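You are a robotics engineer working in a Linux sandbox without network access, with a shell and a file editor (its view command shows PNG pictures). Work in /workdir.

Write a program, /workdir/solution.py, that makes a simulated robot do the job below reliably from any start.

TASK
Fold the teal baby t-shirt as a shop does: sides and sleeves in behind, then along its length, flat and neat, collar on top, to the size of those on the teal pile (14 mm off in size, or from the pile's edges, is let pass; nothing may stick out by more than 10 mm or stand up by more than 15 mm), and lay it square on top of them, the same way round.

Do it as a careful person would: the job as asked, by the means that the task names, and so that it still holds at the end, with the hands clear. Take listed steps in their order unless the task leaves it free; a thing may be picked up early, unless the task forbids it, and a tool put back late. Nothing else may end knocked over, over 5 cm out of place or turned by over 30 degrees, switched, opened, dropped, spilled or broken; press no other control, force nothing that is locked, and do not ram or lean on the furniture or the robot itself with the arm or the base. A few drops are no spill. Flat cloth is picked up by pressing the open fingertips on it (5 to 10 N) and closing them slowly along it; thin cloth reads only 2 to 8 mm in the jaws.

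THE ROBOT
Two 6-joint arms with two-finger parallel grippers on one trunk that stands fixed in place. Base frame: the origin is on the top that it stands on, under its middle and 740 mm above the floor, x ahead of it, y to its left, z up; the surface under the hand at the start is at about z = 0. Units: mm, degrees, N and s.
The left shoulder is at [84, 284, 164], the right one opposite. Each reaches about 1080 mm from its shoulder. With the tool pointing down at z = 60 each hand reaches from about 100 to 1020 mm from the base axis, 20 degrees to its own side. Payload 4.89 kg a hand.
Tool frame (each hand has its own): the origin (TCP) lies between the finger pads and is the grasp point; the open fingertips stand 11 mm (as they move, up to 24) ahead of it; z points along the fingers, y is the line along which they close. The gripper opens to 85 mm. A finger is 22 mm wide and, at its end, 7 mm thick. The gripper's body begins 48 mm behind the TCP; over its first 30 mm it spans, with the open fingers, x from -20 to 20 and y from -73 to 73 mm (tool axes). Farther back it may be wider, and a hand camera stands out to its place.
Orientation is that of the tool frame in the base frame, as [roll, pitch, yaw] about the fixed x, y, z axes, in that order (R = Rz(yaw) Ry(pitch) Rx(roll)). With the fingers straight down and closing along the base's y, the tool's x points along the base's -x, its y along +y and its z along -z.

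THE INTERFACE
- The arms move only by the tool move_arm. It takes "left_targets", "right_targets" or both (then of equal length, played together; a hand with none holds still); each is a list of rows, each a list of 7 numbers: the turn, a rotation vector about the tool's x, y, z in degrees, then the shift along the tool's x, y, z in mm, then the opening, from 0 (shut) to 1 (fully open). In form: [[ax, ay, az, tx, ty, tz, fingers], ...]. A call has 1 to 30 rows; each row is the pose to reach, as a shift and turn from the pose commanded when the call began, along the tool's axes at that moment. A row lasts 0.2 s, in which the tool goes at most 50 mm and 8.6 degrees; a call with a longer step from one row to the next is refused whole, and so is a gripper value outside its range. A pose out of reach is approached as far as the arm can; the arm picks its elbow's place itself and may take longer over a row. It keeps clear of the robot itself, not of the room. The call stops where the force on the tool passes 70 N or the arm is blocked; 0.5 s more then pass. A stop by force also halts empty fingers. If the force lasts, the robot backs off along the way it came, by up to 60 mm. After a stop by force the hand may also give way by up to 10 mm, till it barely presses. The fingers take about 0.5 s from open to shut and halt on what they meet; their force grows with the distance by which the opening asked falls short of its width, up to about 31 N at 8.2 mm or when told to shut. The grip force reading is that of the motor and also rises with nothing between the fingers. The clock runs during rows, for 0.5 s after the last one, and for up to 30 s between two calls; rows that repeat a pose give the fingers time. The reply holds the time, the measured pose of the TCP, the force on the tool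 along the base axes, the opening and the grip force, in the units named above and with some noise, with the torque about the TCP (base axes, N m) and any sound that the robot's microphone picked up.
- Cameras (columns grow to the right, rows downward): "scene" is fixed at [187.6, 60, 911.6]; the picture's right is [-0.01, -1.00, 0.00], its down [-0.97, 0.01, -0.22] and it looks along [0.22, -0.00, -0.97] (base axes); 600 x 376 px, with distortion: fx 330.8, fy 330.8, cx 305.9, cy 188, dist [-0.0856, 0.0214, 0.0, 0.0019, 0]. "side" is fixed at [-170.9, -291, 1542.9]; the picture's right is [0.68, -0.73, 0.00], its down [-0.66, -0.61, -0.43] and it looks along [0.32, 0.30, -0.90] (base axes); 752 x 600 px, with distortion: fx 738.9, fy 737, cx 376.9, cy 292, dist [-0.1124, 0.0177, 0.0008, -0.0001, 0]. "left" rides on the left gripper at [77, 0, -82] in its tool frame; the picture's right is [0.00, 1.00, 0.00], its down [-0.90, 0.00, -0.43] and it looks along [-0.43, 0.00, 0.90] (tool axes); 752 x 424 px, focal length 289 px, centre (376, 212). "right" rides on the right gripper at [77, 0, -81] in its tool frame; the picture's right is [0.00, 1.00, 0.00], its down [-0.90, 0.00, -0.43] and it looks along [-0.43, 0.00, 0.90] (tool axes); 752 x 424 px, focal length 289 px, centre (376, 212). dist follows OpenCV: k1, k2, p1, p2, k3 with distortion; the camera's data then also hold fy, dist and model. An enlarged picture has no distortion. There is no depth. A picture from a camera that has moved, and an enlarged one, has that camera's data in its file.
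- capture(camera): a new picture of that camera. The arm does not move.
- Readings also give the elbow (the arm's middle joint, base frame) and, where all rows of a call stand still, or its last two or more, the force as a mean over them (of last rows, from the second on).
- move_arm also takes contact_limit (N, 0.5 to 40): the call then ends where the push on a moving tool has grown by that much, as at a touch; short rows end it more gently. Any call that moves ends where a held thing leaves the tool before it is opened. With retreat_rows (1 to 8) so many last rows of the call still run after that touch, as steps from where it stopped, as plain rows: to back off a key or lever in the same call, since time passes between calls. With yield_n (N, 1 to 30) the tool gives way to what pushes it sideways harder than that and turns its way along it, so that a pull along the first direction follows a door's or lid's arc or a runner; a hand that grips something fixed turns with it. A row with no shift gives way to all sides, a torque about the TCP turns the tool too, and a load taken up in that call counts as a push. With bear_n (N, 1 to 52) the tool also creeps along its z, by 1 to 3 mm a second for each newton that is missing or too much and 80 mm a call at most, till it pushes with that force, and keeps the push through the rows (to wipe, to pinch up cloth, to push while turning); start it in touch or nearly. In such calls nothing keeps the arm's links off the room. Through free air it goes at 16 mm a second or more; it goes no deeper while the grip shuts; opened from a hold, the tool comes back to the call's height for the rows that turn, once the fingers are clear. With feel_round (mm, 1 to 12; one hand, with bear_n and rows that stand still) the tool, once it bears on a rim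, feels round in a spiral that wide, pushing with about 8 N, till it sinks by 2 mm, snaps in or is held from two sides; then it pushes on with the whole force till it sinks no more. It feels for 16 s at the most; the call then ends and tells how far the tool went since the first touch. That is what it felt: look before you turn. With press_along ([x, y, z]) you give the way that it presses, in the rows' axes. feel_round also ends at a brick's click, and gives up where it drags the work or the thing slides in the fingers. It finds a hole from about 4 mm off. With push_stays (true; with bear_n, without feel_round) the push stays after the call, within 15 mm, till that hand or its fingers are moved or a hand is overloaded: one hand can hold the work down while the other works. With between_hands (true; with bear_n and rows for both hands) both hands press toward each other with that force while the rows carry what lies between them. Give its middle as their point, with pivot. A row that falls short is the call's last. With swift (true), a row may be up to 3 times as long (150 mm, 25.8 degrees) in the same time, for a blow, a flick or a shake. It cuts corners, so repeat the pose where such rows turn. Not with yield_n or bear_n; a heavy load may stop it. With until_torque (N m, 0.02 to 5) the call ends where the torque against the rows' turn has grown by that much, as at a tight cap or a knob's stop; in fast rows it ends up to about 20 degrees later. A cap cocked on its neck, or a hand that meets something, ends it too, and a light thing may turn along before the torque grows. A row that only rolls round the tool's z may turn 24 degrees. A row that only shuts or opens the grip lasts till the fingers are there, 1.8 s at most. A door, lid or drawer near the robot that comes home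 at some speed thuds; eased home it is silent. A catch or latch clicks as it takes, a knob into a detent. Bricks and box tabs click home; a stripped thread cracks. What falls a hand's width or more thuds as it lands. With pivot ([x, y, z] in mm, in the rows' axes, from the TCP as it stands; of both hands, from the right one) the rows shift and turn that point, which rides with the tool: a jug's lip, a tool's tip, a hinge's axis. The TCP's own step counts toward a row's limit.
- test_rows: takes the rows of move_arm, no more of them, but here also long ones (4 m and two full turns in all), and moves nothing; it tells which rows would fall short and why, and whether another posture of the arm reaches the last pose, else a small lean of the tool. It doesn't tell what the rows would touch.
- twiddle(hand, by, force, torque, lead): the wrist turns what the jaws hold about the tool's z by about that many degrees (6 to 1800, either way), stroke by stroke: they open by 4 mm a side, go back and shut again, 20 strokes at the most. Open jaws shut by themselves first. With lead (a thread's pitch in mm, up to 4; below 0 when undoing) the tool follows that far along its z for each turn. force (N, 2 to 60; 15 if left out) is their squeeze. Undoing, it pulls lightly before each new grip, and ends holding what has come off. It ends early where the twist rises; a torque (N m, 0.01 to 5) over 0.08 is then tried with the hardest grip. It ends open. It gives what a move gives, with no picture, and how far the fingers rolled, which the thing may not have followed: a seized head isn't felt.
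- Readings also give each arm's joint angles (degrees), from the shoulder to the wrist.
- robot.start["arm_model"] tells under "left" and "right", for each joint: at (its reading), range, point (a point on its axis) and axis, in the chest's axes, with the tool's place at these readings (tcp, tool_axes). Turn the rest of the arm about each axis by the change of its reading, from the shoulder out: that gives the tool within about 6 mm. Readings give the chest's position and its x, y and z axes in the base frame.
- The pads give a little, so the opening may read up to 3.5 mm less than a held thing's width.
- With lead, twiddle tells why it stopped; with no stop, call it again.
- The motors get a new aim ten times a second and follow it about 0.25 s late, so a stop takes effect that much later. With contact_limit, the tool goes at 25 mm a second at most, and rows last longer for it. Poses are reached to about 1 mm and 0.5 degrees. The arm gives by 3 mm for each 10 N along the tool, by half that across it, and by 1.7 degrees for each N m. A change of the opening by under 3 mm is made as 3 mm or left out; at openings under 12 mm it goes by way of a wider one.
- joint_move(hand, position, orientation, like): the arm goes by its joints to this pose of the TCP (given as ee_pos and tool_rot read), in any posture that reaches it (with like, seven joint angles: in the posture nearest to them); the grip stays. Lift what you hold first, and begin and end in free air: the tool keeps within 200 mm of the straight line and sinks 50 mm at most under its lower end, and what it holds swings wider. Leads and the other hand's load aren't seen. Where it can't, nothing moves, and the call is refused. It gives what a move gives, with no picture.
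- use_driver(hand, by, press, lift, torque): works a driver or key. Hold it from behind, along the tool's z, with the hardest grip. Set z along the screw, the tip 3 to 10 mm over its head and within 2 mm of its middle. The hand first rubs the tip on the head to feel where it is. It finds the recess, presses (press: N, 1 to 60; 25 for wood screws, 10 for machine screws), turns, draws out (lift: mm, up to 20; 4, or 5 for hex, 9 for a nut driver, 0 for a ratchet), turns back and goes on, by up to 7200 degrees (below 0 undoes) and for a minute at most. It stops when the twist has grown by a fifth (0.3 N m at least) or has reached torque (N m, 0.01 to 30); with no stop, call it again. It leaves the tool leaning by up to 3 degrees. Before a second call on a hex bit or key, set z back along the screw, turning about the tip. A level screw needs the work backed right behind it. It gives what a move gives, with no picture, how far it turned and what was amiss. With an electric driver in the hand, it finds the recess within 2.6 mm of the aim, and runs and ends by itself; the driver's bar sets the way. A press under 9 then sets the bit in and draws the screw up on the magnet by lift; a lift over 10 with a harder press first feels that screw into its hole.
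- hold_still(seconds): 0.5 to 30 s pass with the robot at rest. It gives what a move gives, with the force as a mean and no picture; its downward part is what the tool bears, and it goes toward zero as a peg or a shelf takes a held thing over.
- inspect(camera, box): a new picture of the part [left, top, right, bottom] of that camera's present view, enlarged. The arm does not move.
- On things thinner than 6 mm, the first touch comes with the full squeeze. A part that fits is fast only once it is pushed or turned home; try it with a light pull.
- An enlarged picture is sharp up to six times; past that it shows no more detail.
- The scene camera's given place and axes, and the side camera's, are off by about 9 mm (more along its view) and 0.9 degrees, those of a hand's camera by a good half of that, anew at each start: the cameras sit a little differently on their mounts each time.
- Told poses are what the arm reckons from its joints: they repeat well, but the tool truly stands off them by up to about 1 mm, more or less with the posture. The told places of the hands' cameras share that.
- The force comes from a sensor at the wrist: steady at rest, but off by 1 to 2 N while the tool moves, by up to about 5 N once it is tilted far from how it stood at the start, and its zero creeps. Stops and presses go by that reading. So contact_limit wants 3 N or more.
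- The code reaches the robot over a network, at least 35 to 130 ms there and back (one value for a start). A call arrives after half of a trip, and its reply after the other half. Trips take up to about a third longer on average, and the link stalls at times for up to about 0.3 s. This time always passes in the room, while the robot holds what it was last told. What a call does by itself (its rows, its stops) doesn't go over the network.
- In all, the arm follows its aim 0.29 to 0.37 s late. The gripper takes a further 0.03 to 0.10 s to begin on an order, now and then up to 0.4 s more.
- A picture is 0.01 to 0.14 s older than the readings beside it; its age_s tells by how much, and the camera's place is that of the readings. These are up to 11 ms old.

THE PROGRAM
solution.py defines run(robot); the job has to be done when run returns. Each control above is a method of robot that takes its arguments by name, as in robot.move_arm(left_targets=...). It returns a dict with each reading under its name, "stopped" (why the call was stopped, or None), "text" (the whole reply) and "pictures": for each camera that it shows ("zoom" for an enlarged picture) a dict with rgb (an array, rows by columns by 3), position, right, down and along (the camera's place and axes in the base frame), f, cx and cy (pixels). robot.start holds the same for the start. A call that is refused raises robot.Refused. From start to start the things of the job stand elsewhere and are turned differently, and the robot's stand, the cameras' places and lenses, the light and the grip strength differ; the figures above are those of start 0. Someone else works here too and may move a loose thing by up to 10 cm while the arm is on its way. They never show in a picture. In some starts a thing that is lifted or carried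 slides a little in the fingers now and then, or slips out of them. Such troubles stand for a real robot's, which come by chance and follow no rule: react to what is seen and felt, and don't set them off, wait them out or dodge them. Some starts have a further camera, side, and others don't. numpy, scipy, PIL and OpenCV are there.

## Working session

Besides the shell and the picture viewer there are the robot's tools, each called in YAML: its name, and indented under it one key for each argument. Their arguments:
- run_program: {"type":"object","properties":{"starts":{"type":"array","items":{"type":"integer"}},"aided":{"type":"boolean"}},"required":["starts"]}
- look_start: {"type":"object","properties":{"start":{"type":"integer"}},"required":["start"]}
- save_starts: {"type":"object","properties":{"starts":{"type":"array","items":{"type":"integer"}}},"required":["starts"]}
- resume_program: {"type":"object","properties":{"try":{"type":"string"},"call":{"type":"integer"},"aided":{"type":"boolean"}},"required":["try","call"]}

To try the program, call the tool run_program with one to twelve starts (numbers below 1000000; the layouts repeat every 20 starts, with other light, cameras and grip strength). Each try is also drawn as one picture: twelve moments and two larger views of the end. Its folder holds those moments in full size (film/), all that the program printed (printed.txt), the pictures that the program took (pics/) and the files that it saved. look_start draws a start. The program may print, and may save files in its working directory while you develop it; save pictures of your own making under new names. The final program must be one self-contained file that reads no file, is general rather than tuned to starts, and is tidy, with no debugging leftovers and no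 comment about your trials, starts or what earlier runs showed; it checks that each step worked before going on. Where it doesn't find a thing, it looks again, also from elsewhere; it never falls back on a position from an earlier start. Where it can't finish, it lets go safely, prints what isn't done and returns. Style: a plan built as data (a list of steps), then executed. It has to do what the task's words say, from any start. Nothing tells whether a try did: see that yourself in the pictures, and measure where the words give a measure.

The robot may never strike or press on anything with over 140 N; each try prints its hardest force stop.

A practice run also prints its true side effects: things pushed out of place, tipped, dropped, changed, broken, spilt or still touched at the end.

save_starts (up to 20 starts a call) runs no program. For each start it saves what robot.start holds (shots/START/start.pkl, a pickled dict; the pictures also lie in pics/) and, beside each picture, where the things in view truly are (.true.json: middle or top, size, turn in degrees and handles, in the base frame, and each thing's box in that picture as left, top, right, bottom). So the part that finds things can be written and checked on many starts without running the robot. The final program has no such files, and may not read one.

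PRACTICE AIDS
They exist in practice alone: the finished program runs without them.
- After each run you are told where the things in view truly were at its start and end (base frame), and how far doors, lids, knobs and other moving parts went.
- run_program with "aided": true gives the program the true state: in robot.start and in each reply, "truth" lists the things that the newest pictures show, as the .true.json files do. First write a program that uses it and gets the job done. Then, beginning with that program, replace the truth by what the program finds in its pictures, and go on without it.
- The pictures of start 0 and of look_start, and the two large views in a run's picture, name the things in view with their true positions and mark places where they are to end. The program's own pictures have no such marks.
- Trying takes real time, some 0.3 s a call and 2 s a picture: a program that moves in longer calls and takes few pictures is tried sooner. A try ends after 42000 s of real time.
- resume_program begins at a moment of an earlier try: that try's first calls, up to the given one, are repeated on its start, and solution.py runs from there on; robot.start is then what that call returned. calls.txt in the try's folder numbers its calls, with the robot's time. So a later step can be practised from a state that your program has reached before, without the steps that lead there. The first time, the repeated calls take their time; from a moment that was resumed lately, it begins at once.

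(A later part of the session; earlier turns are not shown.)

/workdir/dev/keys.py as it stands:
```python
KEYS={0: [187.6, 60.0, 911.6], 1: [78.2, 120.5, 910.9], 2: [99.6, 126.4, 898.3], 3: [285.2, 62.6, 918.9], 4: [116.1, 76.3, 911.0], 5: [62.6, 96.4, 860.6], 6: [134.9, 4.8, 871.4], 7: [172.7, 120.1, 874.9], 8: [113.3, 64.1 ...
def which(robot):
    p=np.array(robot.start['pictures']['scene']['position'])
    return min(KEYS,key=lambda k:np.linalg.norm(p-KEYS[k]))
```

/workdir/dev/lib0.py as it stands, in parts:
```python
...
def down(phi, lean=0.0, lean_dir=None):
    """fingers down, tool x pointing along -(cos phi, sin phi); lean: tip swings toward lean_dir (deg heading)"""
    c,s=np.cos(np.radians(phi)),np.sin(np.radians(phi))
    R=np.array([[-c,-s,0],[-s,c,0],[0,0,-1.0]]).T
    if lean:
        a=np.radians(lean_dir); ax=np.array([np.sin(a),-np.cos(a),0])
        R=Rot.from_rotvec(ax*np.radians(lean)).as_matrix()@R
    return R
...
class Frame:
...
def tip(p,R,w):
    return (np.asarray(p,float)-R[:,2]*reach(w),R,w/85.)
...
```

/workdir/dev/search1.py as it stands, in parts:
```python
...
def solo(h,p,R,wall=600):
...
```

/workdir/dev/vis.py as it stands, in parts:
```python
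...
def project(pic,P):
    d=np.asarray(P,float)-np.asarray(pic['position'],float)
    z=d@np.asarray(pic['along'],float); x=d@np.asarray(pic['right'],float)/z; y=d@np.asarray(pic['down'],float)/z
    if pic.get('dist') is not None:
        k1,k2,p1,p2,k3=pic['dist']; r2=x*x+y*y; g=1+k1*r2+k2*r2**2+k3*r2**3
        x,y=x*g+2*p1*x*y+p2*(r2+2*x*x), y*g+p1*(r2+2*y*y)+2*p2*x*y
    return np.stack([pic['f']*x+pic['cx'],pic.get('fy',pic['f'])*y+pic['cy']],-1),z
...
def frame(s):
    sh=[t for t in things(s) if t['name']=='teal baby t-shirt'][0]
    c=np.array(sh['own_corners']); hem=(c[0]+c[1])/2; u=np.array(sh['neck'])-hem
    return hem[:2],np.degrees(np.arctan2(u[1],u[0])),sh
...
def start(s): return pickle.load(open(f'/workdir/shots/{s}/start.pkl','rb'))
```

View /workdir/view/a.png

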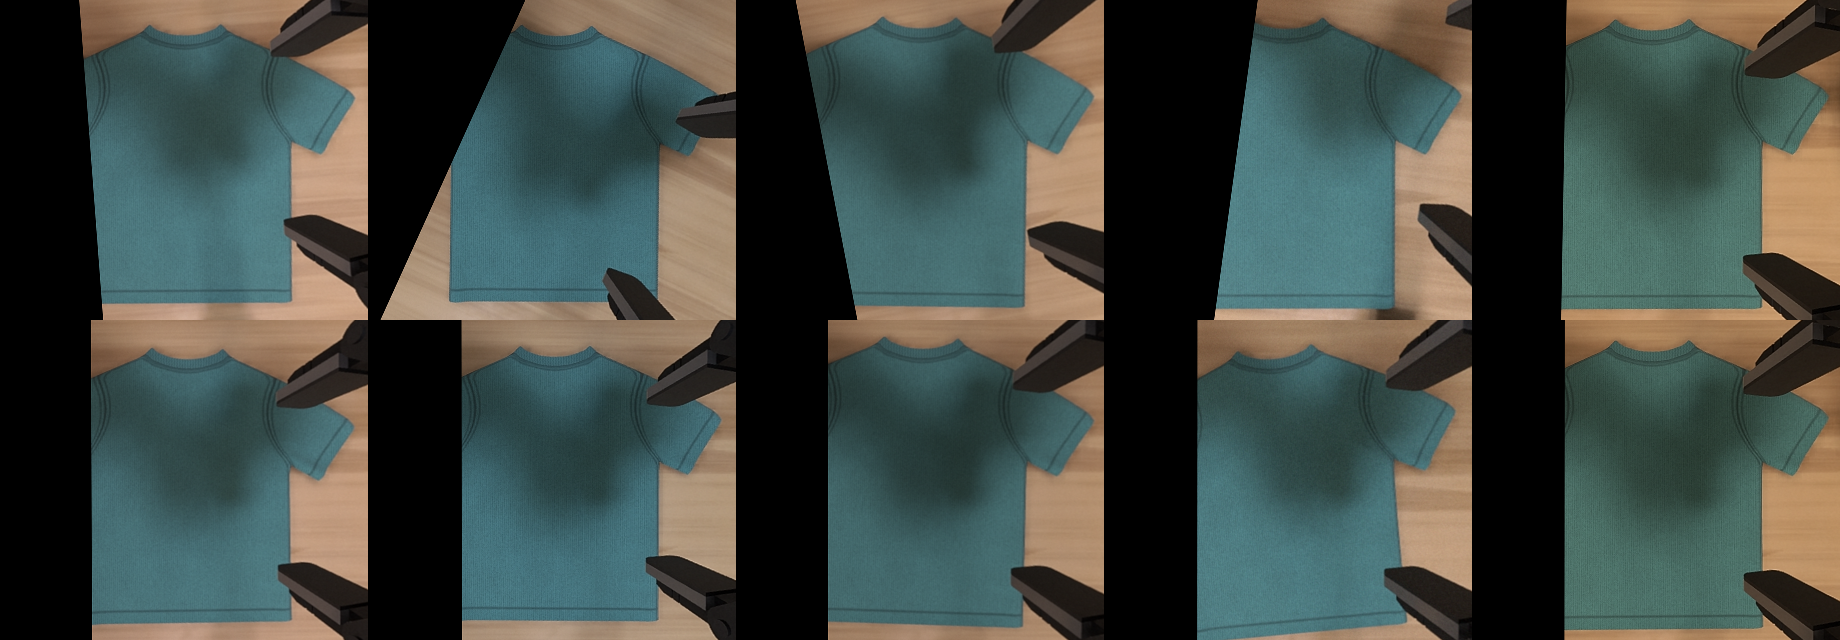

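```bash
cd /workdir/dev; python3 - <<'E'
from vis import *
from lib0 import Frame
import glob
rows={}
for s in list(range(20))+list(range(35,236,20)):
    o,a,_=frame(s); W=Frame(o,a); st=start(s)
    pics=dict(st['pictures'])
    for cam,p in pics.items():
        rgb=cv2.GaussianBlur(np.float32(p['rgb']),(0,0),1.0)
        def samp(P):
            px,z=project(p,P); H,Wd=rgb.shape[:2]; ok=(z>0)&(px[:,0]>0)&(px[:,0]<Wd-1)&(px[:,1]>0)&(px[:,1]<H-1)
            return rgb[px[ok,1].astype(int),px[ok,0].astype(int)]
        T=samp(np.array([W(u,v,4) for u in range(30,310,10) for v in range(-100,101,10)]))
        Wo=samp(np.array([W(u,v,0) for u in range(0,160,10) for v in (-190,-180,-170,170,180,190)]+[W(u,v,0) for u in(-50,-40,390,400) for v in range(-100,101,10)]))
        f=lambda c:np.c_[(c[:,1]-c[:,0])/(c[:,1]+c[:,0]+10),c[:,2]/(c[:,1]+1),c[:,1]]
        if len(T)>100 and len(Wo)>30:
            T=f(T); Wo=f(Wo); T=T[T[:,0]>0.06]; Wo=Wo[Wo[:,0]<0.0]
            if len(T)>100 and len(Wo)>30: rows.setdefault('hand' if cam in('left','right') else cam,[]).append(np.r_[np.percentile(T[:,0],[10,50]),np.percentile(T[:,1],[50]),np.percentile(Wo[:,0],[50,80]),np.median(Wo[:,1]),np.percentile(T[:,2],[10]),np.median(Wo[:,2])])
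np.set_printoptions(precision=2,suppress=True,linewidth=150)
print('teal tint p10,p50, b/g | wood tint p50,p80,b/g | teal g p10, wood g')
for k,r in rows.items(): r=np.array(r); print(k,len(r)); print(r.min(0)); print(r.max(0))
from search1 import solo
from lib0 import tip,down
for y in (80,95,110,125):
    print(y,[[min(solo('left',*tip([x,y,z],down(-118),20)[:2],650)[0][0],99) for z in (15,50,90)] for x in (150,170,190,210)])
print(start(0)['arm_model']['left']['range'])
E
```

```text
teal tint p10,p50, b/g | wood tint p50,p80,b/g | teal g p10, wood g
scene 31
[  0.17   0.17   0.9   -0.12  -0.11   0.73  84.74 104.94]
[  0.23   0.23   1.08  -0.07  -0.02   0.86 148.89 198.41]
hand 61
[  0.15   0.16   0.89  -0.15  -0.15   0.67  87.82 101.55]
[  0.28   0.29   1.1   -0.02  -0.01   0.83 143.52 170.37]
side 23
[  0.13   0.14   0.87  -0.15  -0.14   0.69  97.63 119.25]
[  0.23   0.24   1.08  -0.07  -0.03   0.84 144.21 159.76]
80 [[56, 27, -4], [60, 34, 5], [60, 42, 14], [60, 50, 24]]
95 [[48, 14, -17], [55, 22, -7], [60, 31, 3], [60, 40, 14]]
110 [[35, 0, -29], [43, 10, -18], [51, 20, -7], [59, 30, 5]]
125 [[22, -12, -41], [31, -1, -28], [40, 10, -16], [49, 21, -4]]
[[-170.0, 170.0], [-95.0, 112.0], [0.0, 0.0], [2.0, 164.0], [-66.0, 273.0], [-170.0, 170.0], [-175.0, 175.0]]
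```

```bash
cd /workdir; ls -la . dev runs | head -150; cat dev/lib0.py
```

```text
.:
total 44
drwxr-xr-x  8 agent agent  4096 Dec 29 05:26 .
drwxr-xr-x 22 root  root   4096 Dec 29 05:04 ..
drwxr-xr-x  2 agent agent  4096 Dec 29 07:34 dev
drwxr-xr-x  2 agent agent  4096 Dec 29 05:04 pics
drwxr-xr-x 42 agent agent  4096 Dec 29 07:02 runs
drwxr-xr-x 33 agent agent  4096 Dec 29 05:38 shots
-rw-r--r--  1 agent agent 11861 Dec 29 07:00 solution.py
drwxr-xr-x  3 agent agent  4096 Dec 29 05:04 start0
drwxr-xr-x  2 agent agent  4096 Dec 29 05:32 view

dev:
total 112
drwxr-xr-x 2 agent agent 4096 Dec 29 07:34 .
drwxr-xr-x 8 agent agent 4096 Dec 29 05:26 ..
-rw-r--r-- 1 agent agent  579 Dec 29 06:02 crops.py
-rw-r--r-- 1 agent agent 2957 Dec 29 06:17 dry.py
-rw-r--r-- 1 agent agent  653 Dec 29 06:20 dry4.py
-rw-r--r-- 1 agent agent  644 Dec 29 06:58 dry5.py
-rw-r--r-- 1 agent agent 1147 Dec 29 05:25 e1.py
-rw-r--r-- 1 agent agent 2314 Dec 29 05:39 e2.py
-rw-r--r-- 1 agent agent 3387 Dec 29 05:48 e3.py
-rw-r--r-- 1 agent agent 7406 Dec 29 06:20 e4.py
-rw-r--r-- 1 agent agent 5977 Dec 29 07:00 e5.py
-rw-r--r-- 1 agent agent  962 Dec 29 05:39 keys.py
-rw-r--r-- 1 agent agent 4055 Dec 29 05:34 kin.py
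-rw-r--r-- 1 agent agent 4922 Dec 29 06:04 lib0.py
-rw-r--r-- 1 agent agent  718 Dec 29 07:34 logs.py
-rw-r--r-- 1 agent agent  691 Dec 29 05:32 mont.py
-rw-r--r-- 1 agent agent  581 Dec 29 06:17 piles.py
-rw-r--r-- 1 agent agent 2439 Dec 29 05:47 search1.py
-rw-r--r-- 1 agent agent 1089 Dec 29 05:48 search2.py
-rw-r--r-- 1 agent agent  604 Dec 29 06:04 search3.py
-rw-r--r-- 1 agent agent  752 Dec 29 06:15 search4.py
-rw-r--r-- 1 agent agent  675 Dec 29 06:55 search5.py
-rw-r--r-- 1 agent agent  619 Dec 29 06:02 sheet.py
-rw-r--r-- 1 agent agent  741 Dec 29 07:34 table.py
-rw-r--r-- 1 agent agent 1985 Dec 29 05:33 vis.py

runs:
total 168
drwxr-xr-x 42 agent agent 4096 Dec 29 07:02 .
drwxr-xr-x  8 agent agent 4096 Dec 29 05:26 ..
drwxr-xr-x  4 agent agent 4096 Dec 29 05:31 002_start0
drwxr-xr-x  4 agent agent 4096 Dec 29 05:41 004_start15
drwxr-xr-x  4 agent agent 4096 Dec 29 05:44 004_start35
drwxr-xr-x  4 agent agent 4096 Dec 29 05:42 004_start55
drwxr-xr-x  4 agent agent 4096 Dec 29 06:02 005_start115
drwxr-xr-x  4 agent agent 4096 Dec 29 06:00 005_start135
drwxr-xr-x  4 agent agent 4096 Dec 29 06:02 005_start15
drwxr-xr-x  4 agent agent 4096 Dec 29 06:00 005_start155
drwxr-xr-x  4 agent agent 4096 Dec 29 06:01 005_start175
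drwxr-xr-x  4 agent agent 4096 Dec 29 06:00 005_start195
drwxr-xr-x  4 agent agent 4096 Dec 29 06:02 005_start215
drwxr-xr-x  4 agent agent 4096 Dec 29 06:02 005_start235
drwxr-xr-x  4 agent agent 4096 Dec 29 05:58 005_start35
drwxr-xr-x  4 agent agent 4096 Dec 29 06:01 005_start55
drwxr-xr-x  4 agent agent 4096 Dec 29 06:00 005_start75
drwxr-xr-x  4 agent agent 4096 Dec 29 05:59 005_start95
drwxr-xr-x  4 agent agent 4096 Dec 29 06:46 006_start0
drwxr-xr-x  4 agent agent 4096 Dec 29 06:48 006_start1
drwxr-xr-x  4 agent agent 4096 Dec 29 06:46 006_start11
drwxr-xr-x  4 agent agent 4096 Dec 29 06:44 006_start16
drwxr-xr-x  4 agent agent 4096 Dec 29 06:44 006_start19
drwxr-xr-x  4 agent agent 4096 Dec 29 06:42 006_start2
drwxr-xr-x  4 agent agent 4096 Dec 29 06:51 006_start3
drwxr-xr-x  4 agent agent 4096 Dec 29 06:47 006_start4
drwxr-xr-x  4 agent agent 4096 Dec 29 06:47 006_start5
drwxr-xr-x  4 agent agent 4096 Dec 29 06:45 006_start6
drwxr-xr-x  4 agent agent 4096 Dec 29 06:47 006_start7
drwxr-xr-x  4 agent agent 4096 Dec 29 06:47 006_start9
drwxr-xr-x  4 agent agent 4096 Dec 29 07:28 007_start115
drwxr-xr-x  4 agent agent 4096 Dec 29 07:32 007_start135
drwxr-xr-x  4 agent agent 4096 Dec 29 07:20 007_start15
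drwxr-xr-x  4 agent agent 4096 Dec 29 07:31 007_start155
drwxr-xr-x  4 agent agent 4096 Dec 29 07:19 007_start175
drwxr-xr-x  4 agent agent 4096 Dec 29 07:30 007_start195
drwxr-xr-x  4 agent agent 4096 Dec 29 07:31 007_start215
drwxr-xr-x  4 agent agent 4096 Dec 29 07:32 007_start235
drwxr-xr-x  4 agent agent 4096 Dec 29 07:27 007_start35
drwxr-xr-x  4 agent agent 4096 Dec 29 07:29 007_start55
drwxr-xr-x  4 agent agent 4096 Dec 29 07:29 007_start75
drwxr-xr-x  4 agent agent 4096 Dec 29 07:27 007_start95
import time, pickle, json
import numpy as np, cv2
from scipy.spatial.transform import Rotation as Rot, Slerp
HANDS=('left','right')
LOG=None
def note(*a):
    global LOG
    if LOG is None: LOG=open('log.txt','a')
    print(*a,file=LOG,flush=True)
def unit(v):
    v=np.asarray(v,float); return v/np.linalg.norm(v)
def down(phi, lean=0.0, lean_dir=None):
    """fingers down, tool x pointing along -(cos phi, sin phi); lean: tip swings toward lean_dir (deg heading)"""
    c,s=np.cos(np.radians(phi)),np.sin(np.radians(phi))
    R=np.array([[-c,-s,0],[-s,c,0],[0,0,-1.0]]).T
    if lean:
        a=np.radians(lean_dir); ax=np.array([np.sin(a),-np.cos(a),0])
        R=Rot.from_rotvec(ax*np.radians(lean)).as_matrix()@R
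    return R
class Rig:
    def __init__(s,robot):
        s.r=robot; s.last=robot.start; s.cmd={}; s.n=0; s.t0=time.time()
        for h in HANDS:
            s.sync(h); s.cmd[h][2]=min(1.0,s.last[h+'_grip_width']/85.0)
    def meas(s,h):
        return np.array(s.last[h+'_ee_pos'],float), Rot.from_euler('xyz',s.last[h+'_tool_rot'],degrees=True).as_matrix()
    def sync(s,h):
        p,R=s.meas(h); o=s.cmd[h][2] if h in s.cmd else 1.0
        s.cmd[h]=[p,R,o]
    def log(s,tag):
        L=s.last
        note(f"[{tag}] t={L.get('t')} wall={time.time()-s.t0:.0f} stop={L.get('stopped')}")
        for h in HANDS:
            note('    ',h[0],L[h+'_ee_pos'],'cmd',np.round(s.cmd[h][0],1),L[h+'_tool_rot'],'F',L[h+'_wrist_force'],'w',L[h+'_grip_width'],'g',L[h+'_finger_force'],'q',L[h+'_joint angles'])
    def rows(s,h,poses):
        p0,R0,_=s.cmd[h]
        return [[*map(float,np.degrees(Rot.from_matrix(R0.T@R).as_rotvec())),*map(float,R0.T@(np.asarray(p,float)-p0)),float(o)] for p,R,o in poses]
    def play(s,paths,tag='',**kw):
        n=len(next(iter(paths.values())))
        k=int(np.ceil(n/30)); 
        for idx in np.array_split(np.arange(n),k):
            a={h+'_targets':s.rows(h,[paths[h][i] for i in idx]) for h in paths}
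            s.last=s.r.move_arm(**a,**kw)
            for h in paths:
                p,R,o=paths[h][idx[-1]]; s.cmd[h]=[np.array(p,float),R,o]
            if s.last['stopped']:
                for h in paths: s.sync(h)
                break
        s.log(tag)
        return s.last
    def dense(s,ways,step=40,turn=8,nmin=1):
        """ways: hand -> list of (p,R,o) with equal length; None keeps"""
        out={h:[] for h in ways}; cur={h:list(s.cmd[h]) for h in ways}
        for i in range(len(next(iter(ways.values())))):
            tg={h:[cur[h][j] if ways[h][i][j] is None else ways[h][i][j] for j in range(3)] for h in ways}
            n=nmin
            for h in ways:
                n=max(n,int(np.ceil(np.linalg.norm(np.asarray(tg[h][0])-cur[h][0])/step)),int(np.ceil(np.degrees(Rot.from_matrix(cur[h][1].T@tg[h][1]).magnitude())/turn)))
            for h in ways:
                rv=Rot.from_matrix(cur[h][1].T@tg[h][1]).as_rotvec()
                for k in range(1,n+1):
                    f=k/n
                    out[h].append((cur[h][0]+(np.asarray(tg[h][0],float)-cur[h][0])*f,cur[h][1]@Rot.from_rotvec(rv*f).as_matrix(),cur[h][2]+(tg[h][2]-cur[h][2])*f))
                cur[h]=[np.asarray(tg[h][0],float),tg[h][1],tg[h][2]]
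        return out
    def go(s,tag='',step=45,turn=8,nmin=1,kw={},**ways):
        ways={h:(w if isinstance(w,list) else [w]) for h,w in ways.items()}
        return s.play(s.dense(ways,step,turn,nmin),tag,**kw)
    def snap(s,cam,name,box=None):
        if box is None: p=s.r.capture(camera=cam)['pictures'][cam]
        else: p=s.r.inspect(camera=cam,box=[int(b) for b in box])['pictures']['zoom']
        s.n+=1
        cv2.imwrite(f'my_{s.n:02d}_{name}_{cam}.png',np.asarray(p['rgb'])[:,:,::-1])
        pickle.dump(dict(p,tool=s.meas(cam) if cam in HANDS else None,width=s.last.get(cam+'_grip_width')),open(f'my_{s.n:02d}_{name}_{cam}.pkl','wb'))
        return p
def truth(rep,name):
    t=rep['truth']; t=t['things'] if isinstance(t,dict) else t
    return [x for x in t if x['name']==name]
class Frame:
    def __init__(s,o,ang):
        s.o=np.array([o[0],o[1],0.]); s.ang=ang; a=np.radians(ang); s.u=np.array([np.cos(a),np.sin(a),0]); s.v=np.array([-np.sin(a),np.cos(a),0])
    def __call__(s,a,b,z=0): return s.o+s.u*a+s.v*b+np.array([0,0,z])
def shirt_frame(rep):
    sh=truth(rep,'teal baby t-shirt')[0]
    c=np.array(sh['own_corners'],float); hem=(c[0]+c[1])/2; u=np.array(sh['neck'])-hem
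    return Frame(hem,np.degrees(np.arctan2(u[1],u[0])))
def reach(w):
    return float(np.interp(w,[0,20,34,50,70,85],[24,23.4,22.3,20,15.5,11]))
def tip(p,R,w):
    return (np.asarray(p,float)-R[:,2]*reach(w),R,w/85.)
def show(g):
    t=[x for x in g.last.get('truth',[]) if x['name']=='teal baby t-shirt']
    note('    TRUTH',t)

def eye(c,phi,lean=12.5):
    """tool pose that puts the hand camera at c"""
    R=down(phi,lean,phi+180)
    return (np.asarray(c,float)-R@np.array([77,0,-82.]),R,1.0)
```

```bash
cd /workdir/dev; cat e5.py; echo -----; cat vis.py; echo -----; cat dry.py; echo ----; cat dry5.py
```

```text
ZB=(276,160,476,330)
def hd(n): return np.degrees(np.arctan2(n[1],n[0]))
def jaw(E,n,phi,w,ln,d,low):
    """inner finger d inside the edge E (outward normal n), lowest finger corner at height low"""
    a=np.radians(ln)
    return tip(E+n*(w/2*np.cos(a)-d)+[0,0,low+(w/2+7)*np.sin(a)],down(phi,ln,hd(n)+180),w)
def pinch(g,G,P,name,top=40):
    w0,gap,l0,l1,bear=P; d=w0-gap; low=3 if l0 else 5
    if top>45: low+=3
    g.go('above',**{h:[jaw(*G[h],w0,l0,d,top),jaw(*G[h],w0,l0,d,low)] for h in G})
    n=int(w0//3.3); ws=[w0]*2+list(np.linspace(w0,0,n+1))[1:]
    g.play({h:[jaw(*G[h],w,l0+(l1-l0)*(1-w/w0),d,low) for w in ws] for h in G},'pinch',bear_n=bear)
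    for h in G: g.sync(h); g.snap(h,name+'pinch',ZB)
    return d,l1
def fold(g,G,P,name,line,lean,zend,rel,N=10,top=40):
    """G: hand -> (edge point, outward normal, phi); line: (point on the fold line, direction of travel)"""
    d,l1=pinch(g,G,P,name,top); o,t=line; paths={}; end={}
    for h,(E,n,phi) in G.items():
        q=E-n*d; r=(o-q)@t; yaw=(hd(n)-hd(-t)+180)%360-180; path=[]
        for k in range(1,N+1):
            f=k/N; a=np.pi*f; ph=phi-2*yaw*f; ld=hd(n)-2*yaw*f
            path.append(tip(q+t*r*(1-np.cos(a))+[0,0,0.8*r*np.sin(a)+3+(zend[h]-3)*f],down(ph,-l1+(lean[h]+l1)*f,ld),0))
        paths[h]=path; end[h]=(q+2*r*t,ph,ld)
    g.go('lift',step=48,turn=8.5,**{h:p[:2] for h,p in paths.items()})
    for h in G: g.snap(h,name+'lift',ZB)
    g.go('arc',step=48,turn=8.5,**{h:p[2:] for h,p in paths.items()})
    for h in G: g.snap(h,name+'down',ZB)
    ways={}
    for h in G:
        q,ph,ld=end[h]; m=-np.array([np.cos(np.radians(ld)),np.sin(np.radians(ld)),0])
        if rel=='lift': S=((4,4,1,20),(14,10,1,34),(30,25,0.8,34),(20,45,0.4,34))
        else: S=((6,2,0.7,16),(12,2,0.3,26),(18,3,0,30),(35,3,0,30),(50,5,0,30),(45,35,0,30))
        ways[h]=[tip(q+m*a+[0,0,zend[h]+dz],down(ph,lean[h]*f,ld),w) for a,dz,f,w in S]
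    g.go('release',**ways)
    for h in G: g.snap(h,name+'rel')
def side_fold(g,W,sd,P,name,rel):
    vec=lambda a,b:W.u*a+W.v*b*sd
    G={'left':(W.o+vec(258.7,216.6),vec(-0.476,0.880),W.ang+sd*28.4),'right':(W.o+vec(10,135),vec(0,1),W.ang+180)}
    fold(g,G,P,name,(W(0,sd*85),-W.v*sd),{'left':50,'right':50 if sd>0 else 30},{'left':10 if sd>0 else 18,'right':10},rel)
def now(g,kind):
    g.snap('scene',kind); show(g)
    sh=truth(g.last,'teal baby t-shirt')
    if not sh:
        g.snap('left',kind); show(g); sh=truth(g.last,'teal baby t-shirt')
    sh=sh[0]; c=np.array(sh['own_corners'],float)
    if kind=='half':
        d=c[3]-c[0]; ang=np.degrees(np.arctan2(d[1],d[0])+np.arctan2(74,270)); return Frame(Frame(c[0],ang)(0,135),ang)
    if kind=='flat': return shirt_frame(g.last)
    nk=np.array(sh['neck'],float); ang=shirt_frame(g.last).ang
    return Frame(Frame(nk,ang)(-343,0),ang)
def look(g,W,name,u):
    g.go('look',left=eye(W(u,0,270),W.ang-90),right=(W(120,-200,60),down(W.ang+90,35,W.ang+90),1))
    g.snap('left',name); g.snap('right',name)
GR=dict(a=(16,1,8,8,7),b=(20,1,7,7,7),c=(24,1,6,6,7),d=(20,1,7,30,7),e=(28,1,5,5,7),f=(20,1,0,0,7),g=(24,1,0,0,7),h=(20,1,15,15,7))
SH=[(20,1,12,12,7),(26,1,10,10,7),(32,1,8,8,7),(26,1,10,35,7)]
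CA=[(32,2,14,14,7),(42,2,11,11,7),(54,2,8,8,7),(42,-8,0,0,8)]
VAR={k:dict(L='abcbefghabcc'[i],R='efghabcdefdh'[i],sh=i%4,ca=i//3,rel=('lift','sweep')[i//4%2]) for i,k in enumerate(range(15,236,20))}
def slide(g,W,T):
    def pose(h,f,z,out=0):
        F=Frame(W(170,0)*(1-f)+T(170,0)*f,W.ang*(1-f)+T.ang*f); s=1 if h=='left' else -1
        return tip(F(0,s*(110+out),z),down(F.ang-s*90),85)
    n=int(np.ceil(max(np.linalg.norm(W(170,0)-T(170,0))/14,abs(W.ang-T.ang)/5,2)))
    g.go('above',**{h:[pose(h,0,110),pose(h,0,8),pose(h,0,8)] for h in HANDS})
    g.play({h:[pose(h,0,8)]*3+[pose(h,f,8,1.5) for f in np.linspace(0,1,n+1)[1:]] for h in HANDS},'slide',bear_n=3)
    for h in HANDS: g.sync(h)
    g.go('up',**{h:[pose(h,1,70,1.5)] for h in HANDS})
def run(robot):
    g=Rig(robot); k=which(robot); W=shirt_frame(robot.start); V=VAR[k]; note(k,V,time.time())
    slide(g,W,Frame((200,45),0)); W=now(g,'flat')
    g.go('up',left=(W(240,200,90),down(W.ang+28),0.3),right=[(W(14,20,90),down(W.ang+180),0.3)])
    side_fold(g,W,1,GR[V['L']],'L',V['rel'])
    W=now(g,'half')
    side_fold(g,W,-1,GR[V['R']],'R',V['rel'])
    g.go('away',left=(W(250,130,120),down(W.ang,0,0),1),right=(W(60,-150,120),down(W.ang+135),1))
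    look(g,W,'strip',170); W=now(g,'strip')
    S={'left':1,'right':-1}
    G={h:(W(343,s*73),W.u*0.880+W.v*0.476*s,W.ang-s*(90-28.4)) for h,s in S.items()}
    g.go('ready',**{h:(W(300,s*90,90),down(G[h][2]),0.4) for h,s in S.items()})
    fold(g,G,SH[V['sh']],'S',(W(172,0),-W.u),{h:0 for h in S},{h:20 for h in S},V['rel'],N=14)
    g.go('back',left=(W(90,70,100),None,None))
    look(g,W,'pack',130); g.snap('scene','pack'); show(g)
    nk=truth(g.last,'teal baby t-shirt')
    if nk: W=Frame(nk[0]['neck'],W.ang)
    G={h:(W(-6,s*66),-W.u,W.ang-s*90) for h,s in S.items()}
    g.go('ready',**{h:(W(70,s*70,70),down(G[h][2]),0.5) for h,s in S.items()})
    P=CA[V['ca']]; d,l1=pinch(g,G,P,'C',50); u0=d-6; fr=165-u0
    at=lambda u,z:{h:tip(W(u,s*66,z),down(G[h][2]),0) for h,s in S.items()}
    seq=lambda L:{h:[at(*x)[h] for x in L] for h in S}
    g.go('raise',step=30,**seq([(u0+10,45),(u0+60,120),(150,fr+10),(160,fr+60)]))
    for h in S: g.snap(h,'hang')
    g.snap('scene','hang')
    g.go('lay',step=25,**seq([(190,fr+5),(150,fr-15),(100,105),(u0+25,50),(u0,14)]))
    for h in S: g.snap(h,'laid',ZB)
    ws=[0]+list(np.linspace(0,P[0]+6,8))[1:]
    if k%40==15:
        g.play({h:[jaw(*G[h],w,0,d,10) for w in ws] for h in S},'unpinch',bear_n=3)
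        for h in S: g.sync(h)
    else: g.play({h:[jaw(*G[h],w,0,d,12) for w in ws] for h in S},'open')
    g.go('up',**{h:jaw(*G[h],ws[-1],0,d,48) for h in S})
    g.go('ready',**{h:(W(90,s*80,90),down(G[h][2]),0.7) for h,s in S.items()})
    look(g,W,'end',130); g.snap('scene','end'); show(g)
    note(time.time())
-----
import numpy as np, cv2, pickle, json, glob
def project(pic,P):
    d=np.asarray(P,float)-np.asarray(pic['position'],float)
    z=d@np.asarray(pic['along'],float); x=d@np.asarray(pic['right'],float)/z; y=d@np.asarray(pic['down'],float)/z
    if pic.get('dist') is not None:
        k1,k2,p1,p2,k3=pic['dist']; r2=x*x+y*y; g=1+k1*r2+k2*r2**2+k3*r2**3
        x,y=x*g+2*p1*x*y+p2*(r2+2*x*x), y*g+p1*(r2+2*y*y)+2*p2*x*y
    return np.stack([pic['f']*x+pic['cx'],pic.get('fy',pic['f'])*y+pic['cy']],-1),z
def ortho(pic,o,ang,ur,vr,z=2,s=1.0):
    """picture with u up, v to the left"""
    c,sn=np.cos(np.radians(ang)),np.sin(np.radians(ang))
    U,V=np.meshgrid(np.arange(ur[1],ur[0],-s),np.arange(vr[1],vr[0],-s),indexing='ij')
    P=np.stack([o[0]+c*U-sn*V,o[1]+sn*U+c*V,np.full(U.shape,float(z))],-1)
    px,zz=project(pic,P); px[zz<5]=-10
    return cv2.remap(np.ascontiguousarray(pic['rgb']),px[...,0].astype('f4'),px[...,1].astype('f4'),cv2.INTER_CUBIC)
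def grid(im,ur,vr,s,step=50):
    im=im.copy()
    for u in range(int(np.ceil(ur[0]/step))*step,ur[1],step):
        y=int(round((ur[1]-u)/s)); im[y:y+1,::4]=(255,255,0); cv2.putText(im,str(u),(0,y),0,0.35,(255,255,255),1)
    for v in range(int(np.ceil(vr[0]/step))*step,vr[1],step):
        x=int(round((vr[1]-v)/s)); im[::4,x:x+1]=(255,255,0); cv2.putText(im,str(v),(x,10),0,0.35,(255,255,255),1)
    return im
def things(s):
    out={}
    for f in glob.glob(f'/workdir/shots/{s}/pics/*.true.json'):
        for t in json.load(open(f))['things']: out[(t['name'],tuple(t['centre']))]=t
    return list(out.values())
def frame(s):
    sh=[t for t in things(s) if t['name']=='teal baby t-shirt'][0]
    c=np.array(sh['own_corners']); hem=(c[0]+c[1])/2; u=np.array(sh['neck'])-hem
    return hem[:2],np.degrees(np.arctan2(u[1],u[0])),sh
def pile(s):
    return max([t for t in things(s) if t['name'].startswith('folded')],key=lambda t:t['centre'][2])
def start(s): return pickle.load(open(f'/workdir/shots/{s}/start.pkl','rb'))
-----
"""kinematic dry run: a fake robot that follows rows with IK and reports the least clearance of each call"""
import sys,numpy as np
from kin import *
from search1 import pair
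from search4 import wall
from vis import start,frame,pile,things
def check(Q,wallx):
    C={h:ARM[h].caps(Q[h]) for h in Q}; res=[pair(C['left'],C['right'])]
    for h in C:
        for a,x in C[h].items():
            if a=='base': continue
            for nm,y in (('pole',POLE),('chest',CH)): res.append((round(segd(x[0],x[1],y[0],y[1])-x[2]-y[2]),f'{h[0]}{a}-{nm}'))
            for e in x[:2]:
                res.append((round(wallx-e[0]-x[2]),h[0]+a+'-wall')); res.append((round(550-e[1]-x[2]),h[0]+a+'-lwall'))
                if a!='fing': res.append((round(e[2]-x[2])+15,h[0]+a+'-table'))
                res.append((round(np.hypot(max(0,wallx-160-e[0]),max(0,535-e[2]))-x[2]),h[0]+a+'-shelf'))
        for a in ('w2','w3','grip','fing','kn','cam'):
            for b in ('base','shoulder','upper')+(('fore',) if a in('grip','kn','cam') else ()):
                x,y=C[h][a],C[h][b]; res.append((round(segd(x[0],x[1],y[0],y[1])-x[2]-y[2]),f'{h[0]}{a}-{b}'))
    return min(res)
class Dry:
    class Refused(Exception): pass
    def __init__(s,k):
        s.k=k; s.start=dict(start(k)); s.wall=wall(k); s.out=[]; s.t=0
        s.pose={h:(np.array(s.start[h+'_ee_pos'],float),Rot.from_euler('xyz',s.start[h+'_tool_rot'],degrees=True).as_matrix()) for h in ARM}
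        s.Q={h:np.array(s.start[h+'_joint angles'])[[0,1,3,4,5,6]] for h in ARM}; s.w={h:85. for h in ARM}
    def reply(s):
        r=dict(t=s.t,stopped=None,text='')
        for h in ARM:
            r.update({h+'_ee_pos':list(s.pose[h][0]),h+'_tool_rot':list(Rot.from_matrix(s.pose[h][1]).as_euler('xyz',degrees=True)),h+'_wrist_force':[0,0,0],h+'_grip_width':s.w[h],h+'_finger_force':0,h+'_joint angles':list(s.Q[h])})
        return r
    def move_arm(s,left_targets=None,right_targets=None,**kw):
        T={h:t for h,t in (('left',left_targets),('right',right_targets)) if t is not None}; p0=dict(s.pose); worst=(999,'')
        n=len(next(iter(T.values()))); assert n<=30
        for i in range(n):
            for h in T:
                r=T[h][i]; p=p0[h][0]+p0[h][1]@np.array(r[3:6]); R=p0[h][1]@Rot.from_rotvec(r[:3],degrees=True).as_matrix()
                dv=Rot.from_matrix(s.pose[h][1].T@R).as_rotvec(degrees=True)
                if np.linalg.norm(p-s.pose[h][0])>50 or np.linalg.norm(dv)>(24 if np.hypot(*dv[:2])<0.01 and np.linalg.norm(p-s.pose[h][0])<0.01 else 8.6) or not 0<=r[6]<=1: worst=min(worst,(-1000,f'{h} row too long {np.linalg.norm(p-s.pose[h][0]):.0f} {np.linalg.norm(dv):.1f}'))
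                q,ok=ARM[h].ik(p,R,s.Q[h]); s.pose[h]=(p,R); s.Q[h]=q; s.w[h]=r[6]*85
                if not ok: worst=min(worst,(-999,h+' unreachable'))
            if i%2==0 or i==n-1: worst=min(worst,check(s.Q,s.wall)+(f'{i+1}/{n}',))
        s.t+=0.2*n+0.5; s.out.append(worst); return s.reply()
----
import sys
from dry import *
src=''.join(open(f).read() for f in ('lib0.py','keys.py',sys.argv[1]))
for k in map(int,sys.argv[2:]):
    E={}; exec(src,E); R=Dry(k); tags=[]
    o,a,_=frame(k)
    E['note']=lambda *a:None; E['Rig'].snap=lambda *a:None; E['Rig'].log=lambda s,tag:tags.append((tag,len(R.out)))
    E['shirt_frame']=lambda r:E['Frame'](o,a); E['now']=lambda g,kind:E['Frame']((200,45),0); E['truth']=lambda *a:[]
    E['run'](R); i=0; bad=[]
    for n,(t,j) in enumerate(tags):
        m=min(R.out[i:j]); i=j
        if m[0]<8 and (not bad or bad[-1][2:4]!=m[:2]): bad.append((n,t)+m)
    print(k,R.wall,round(R.t),bad,flush=True)
```

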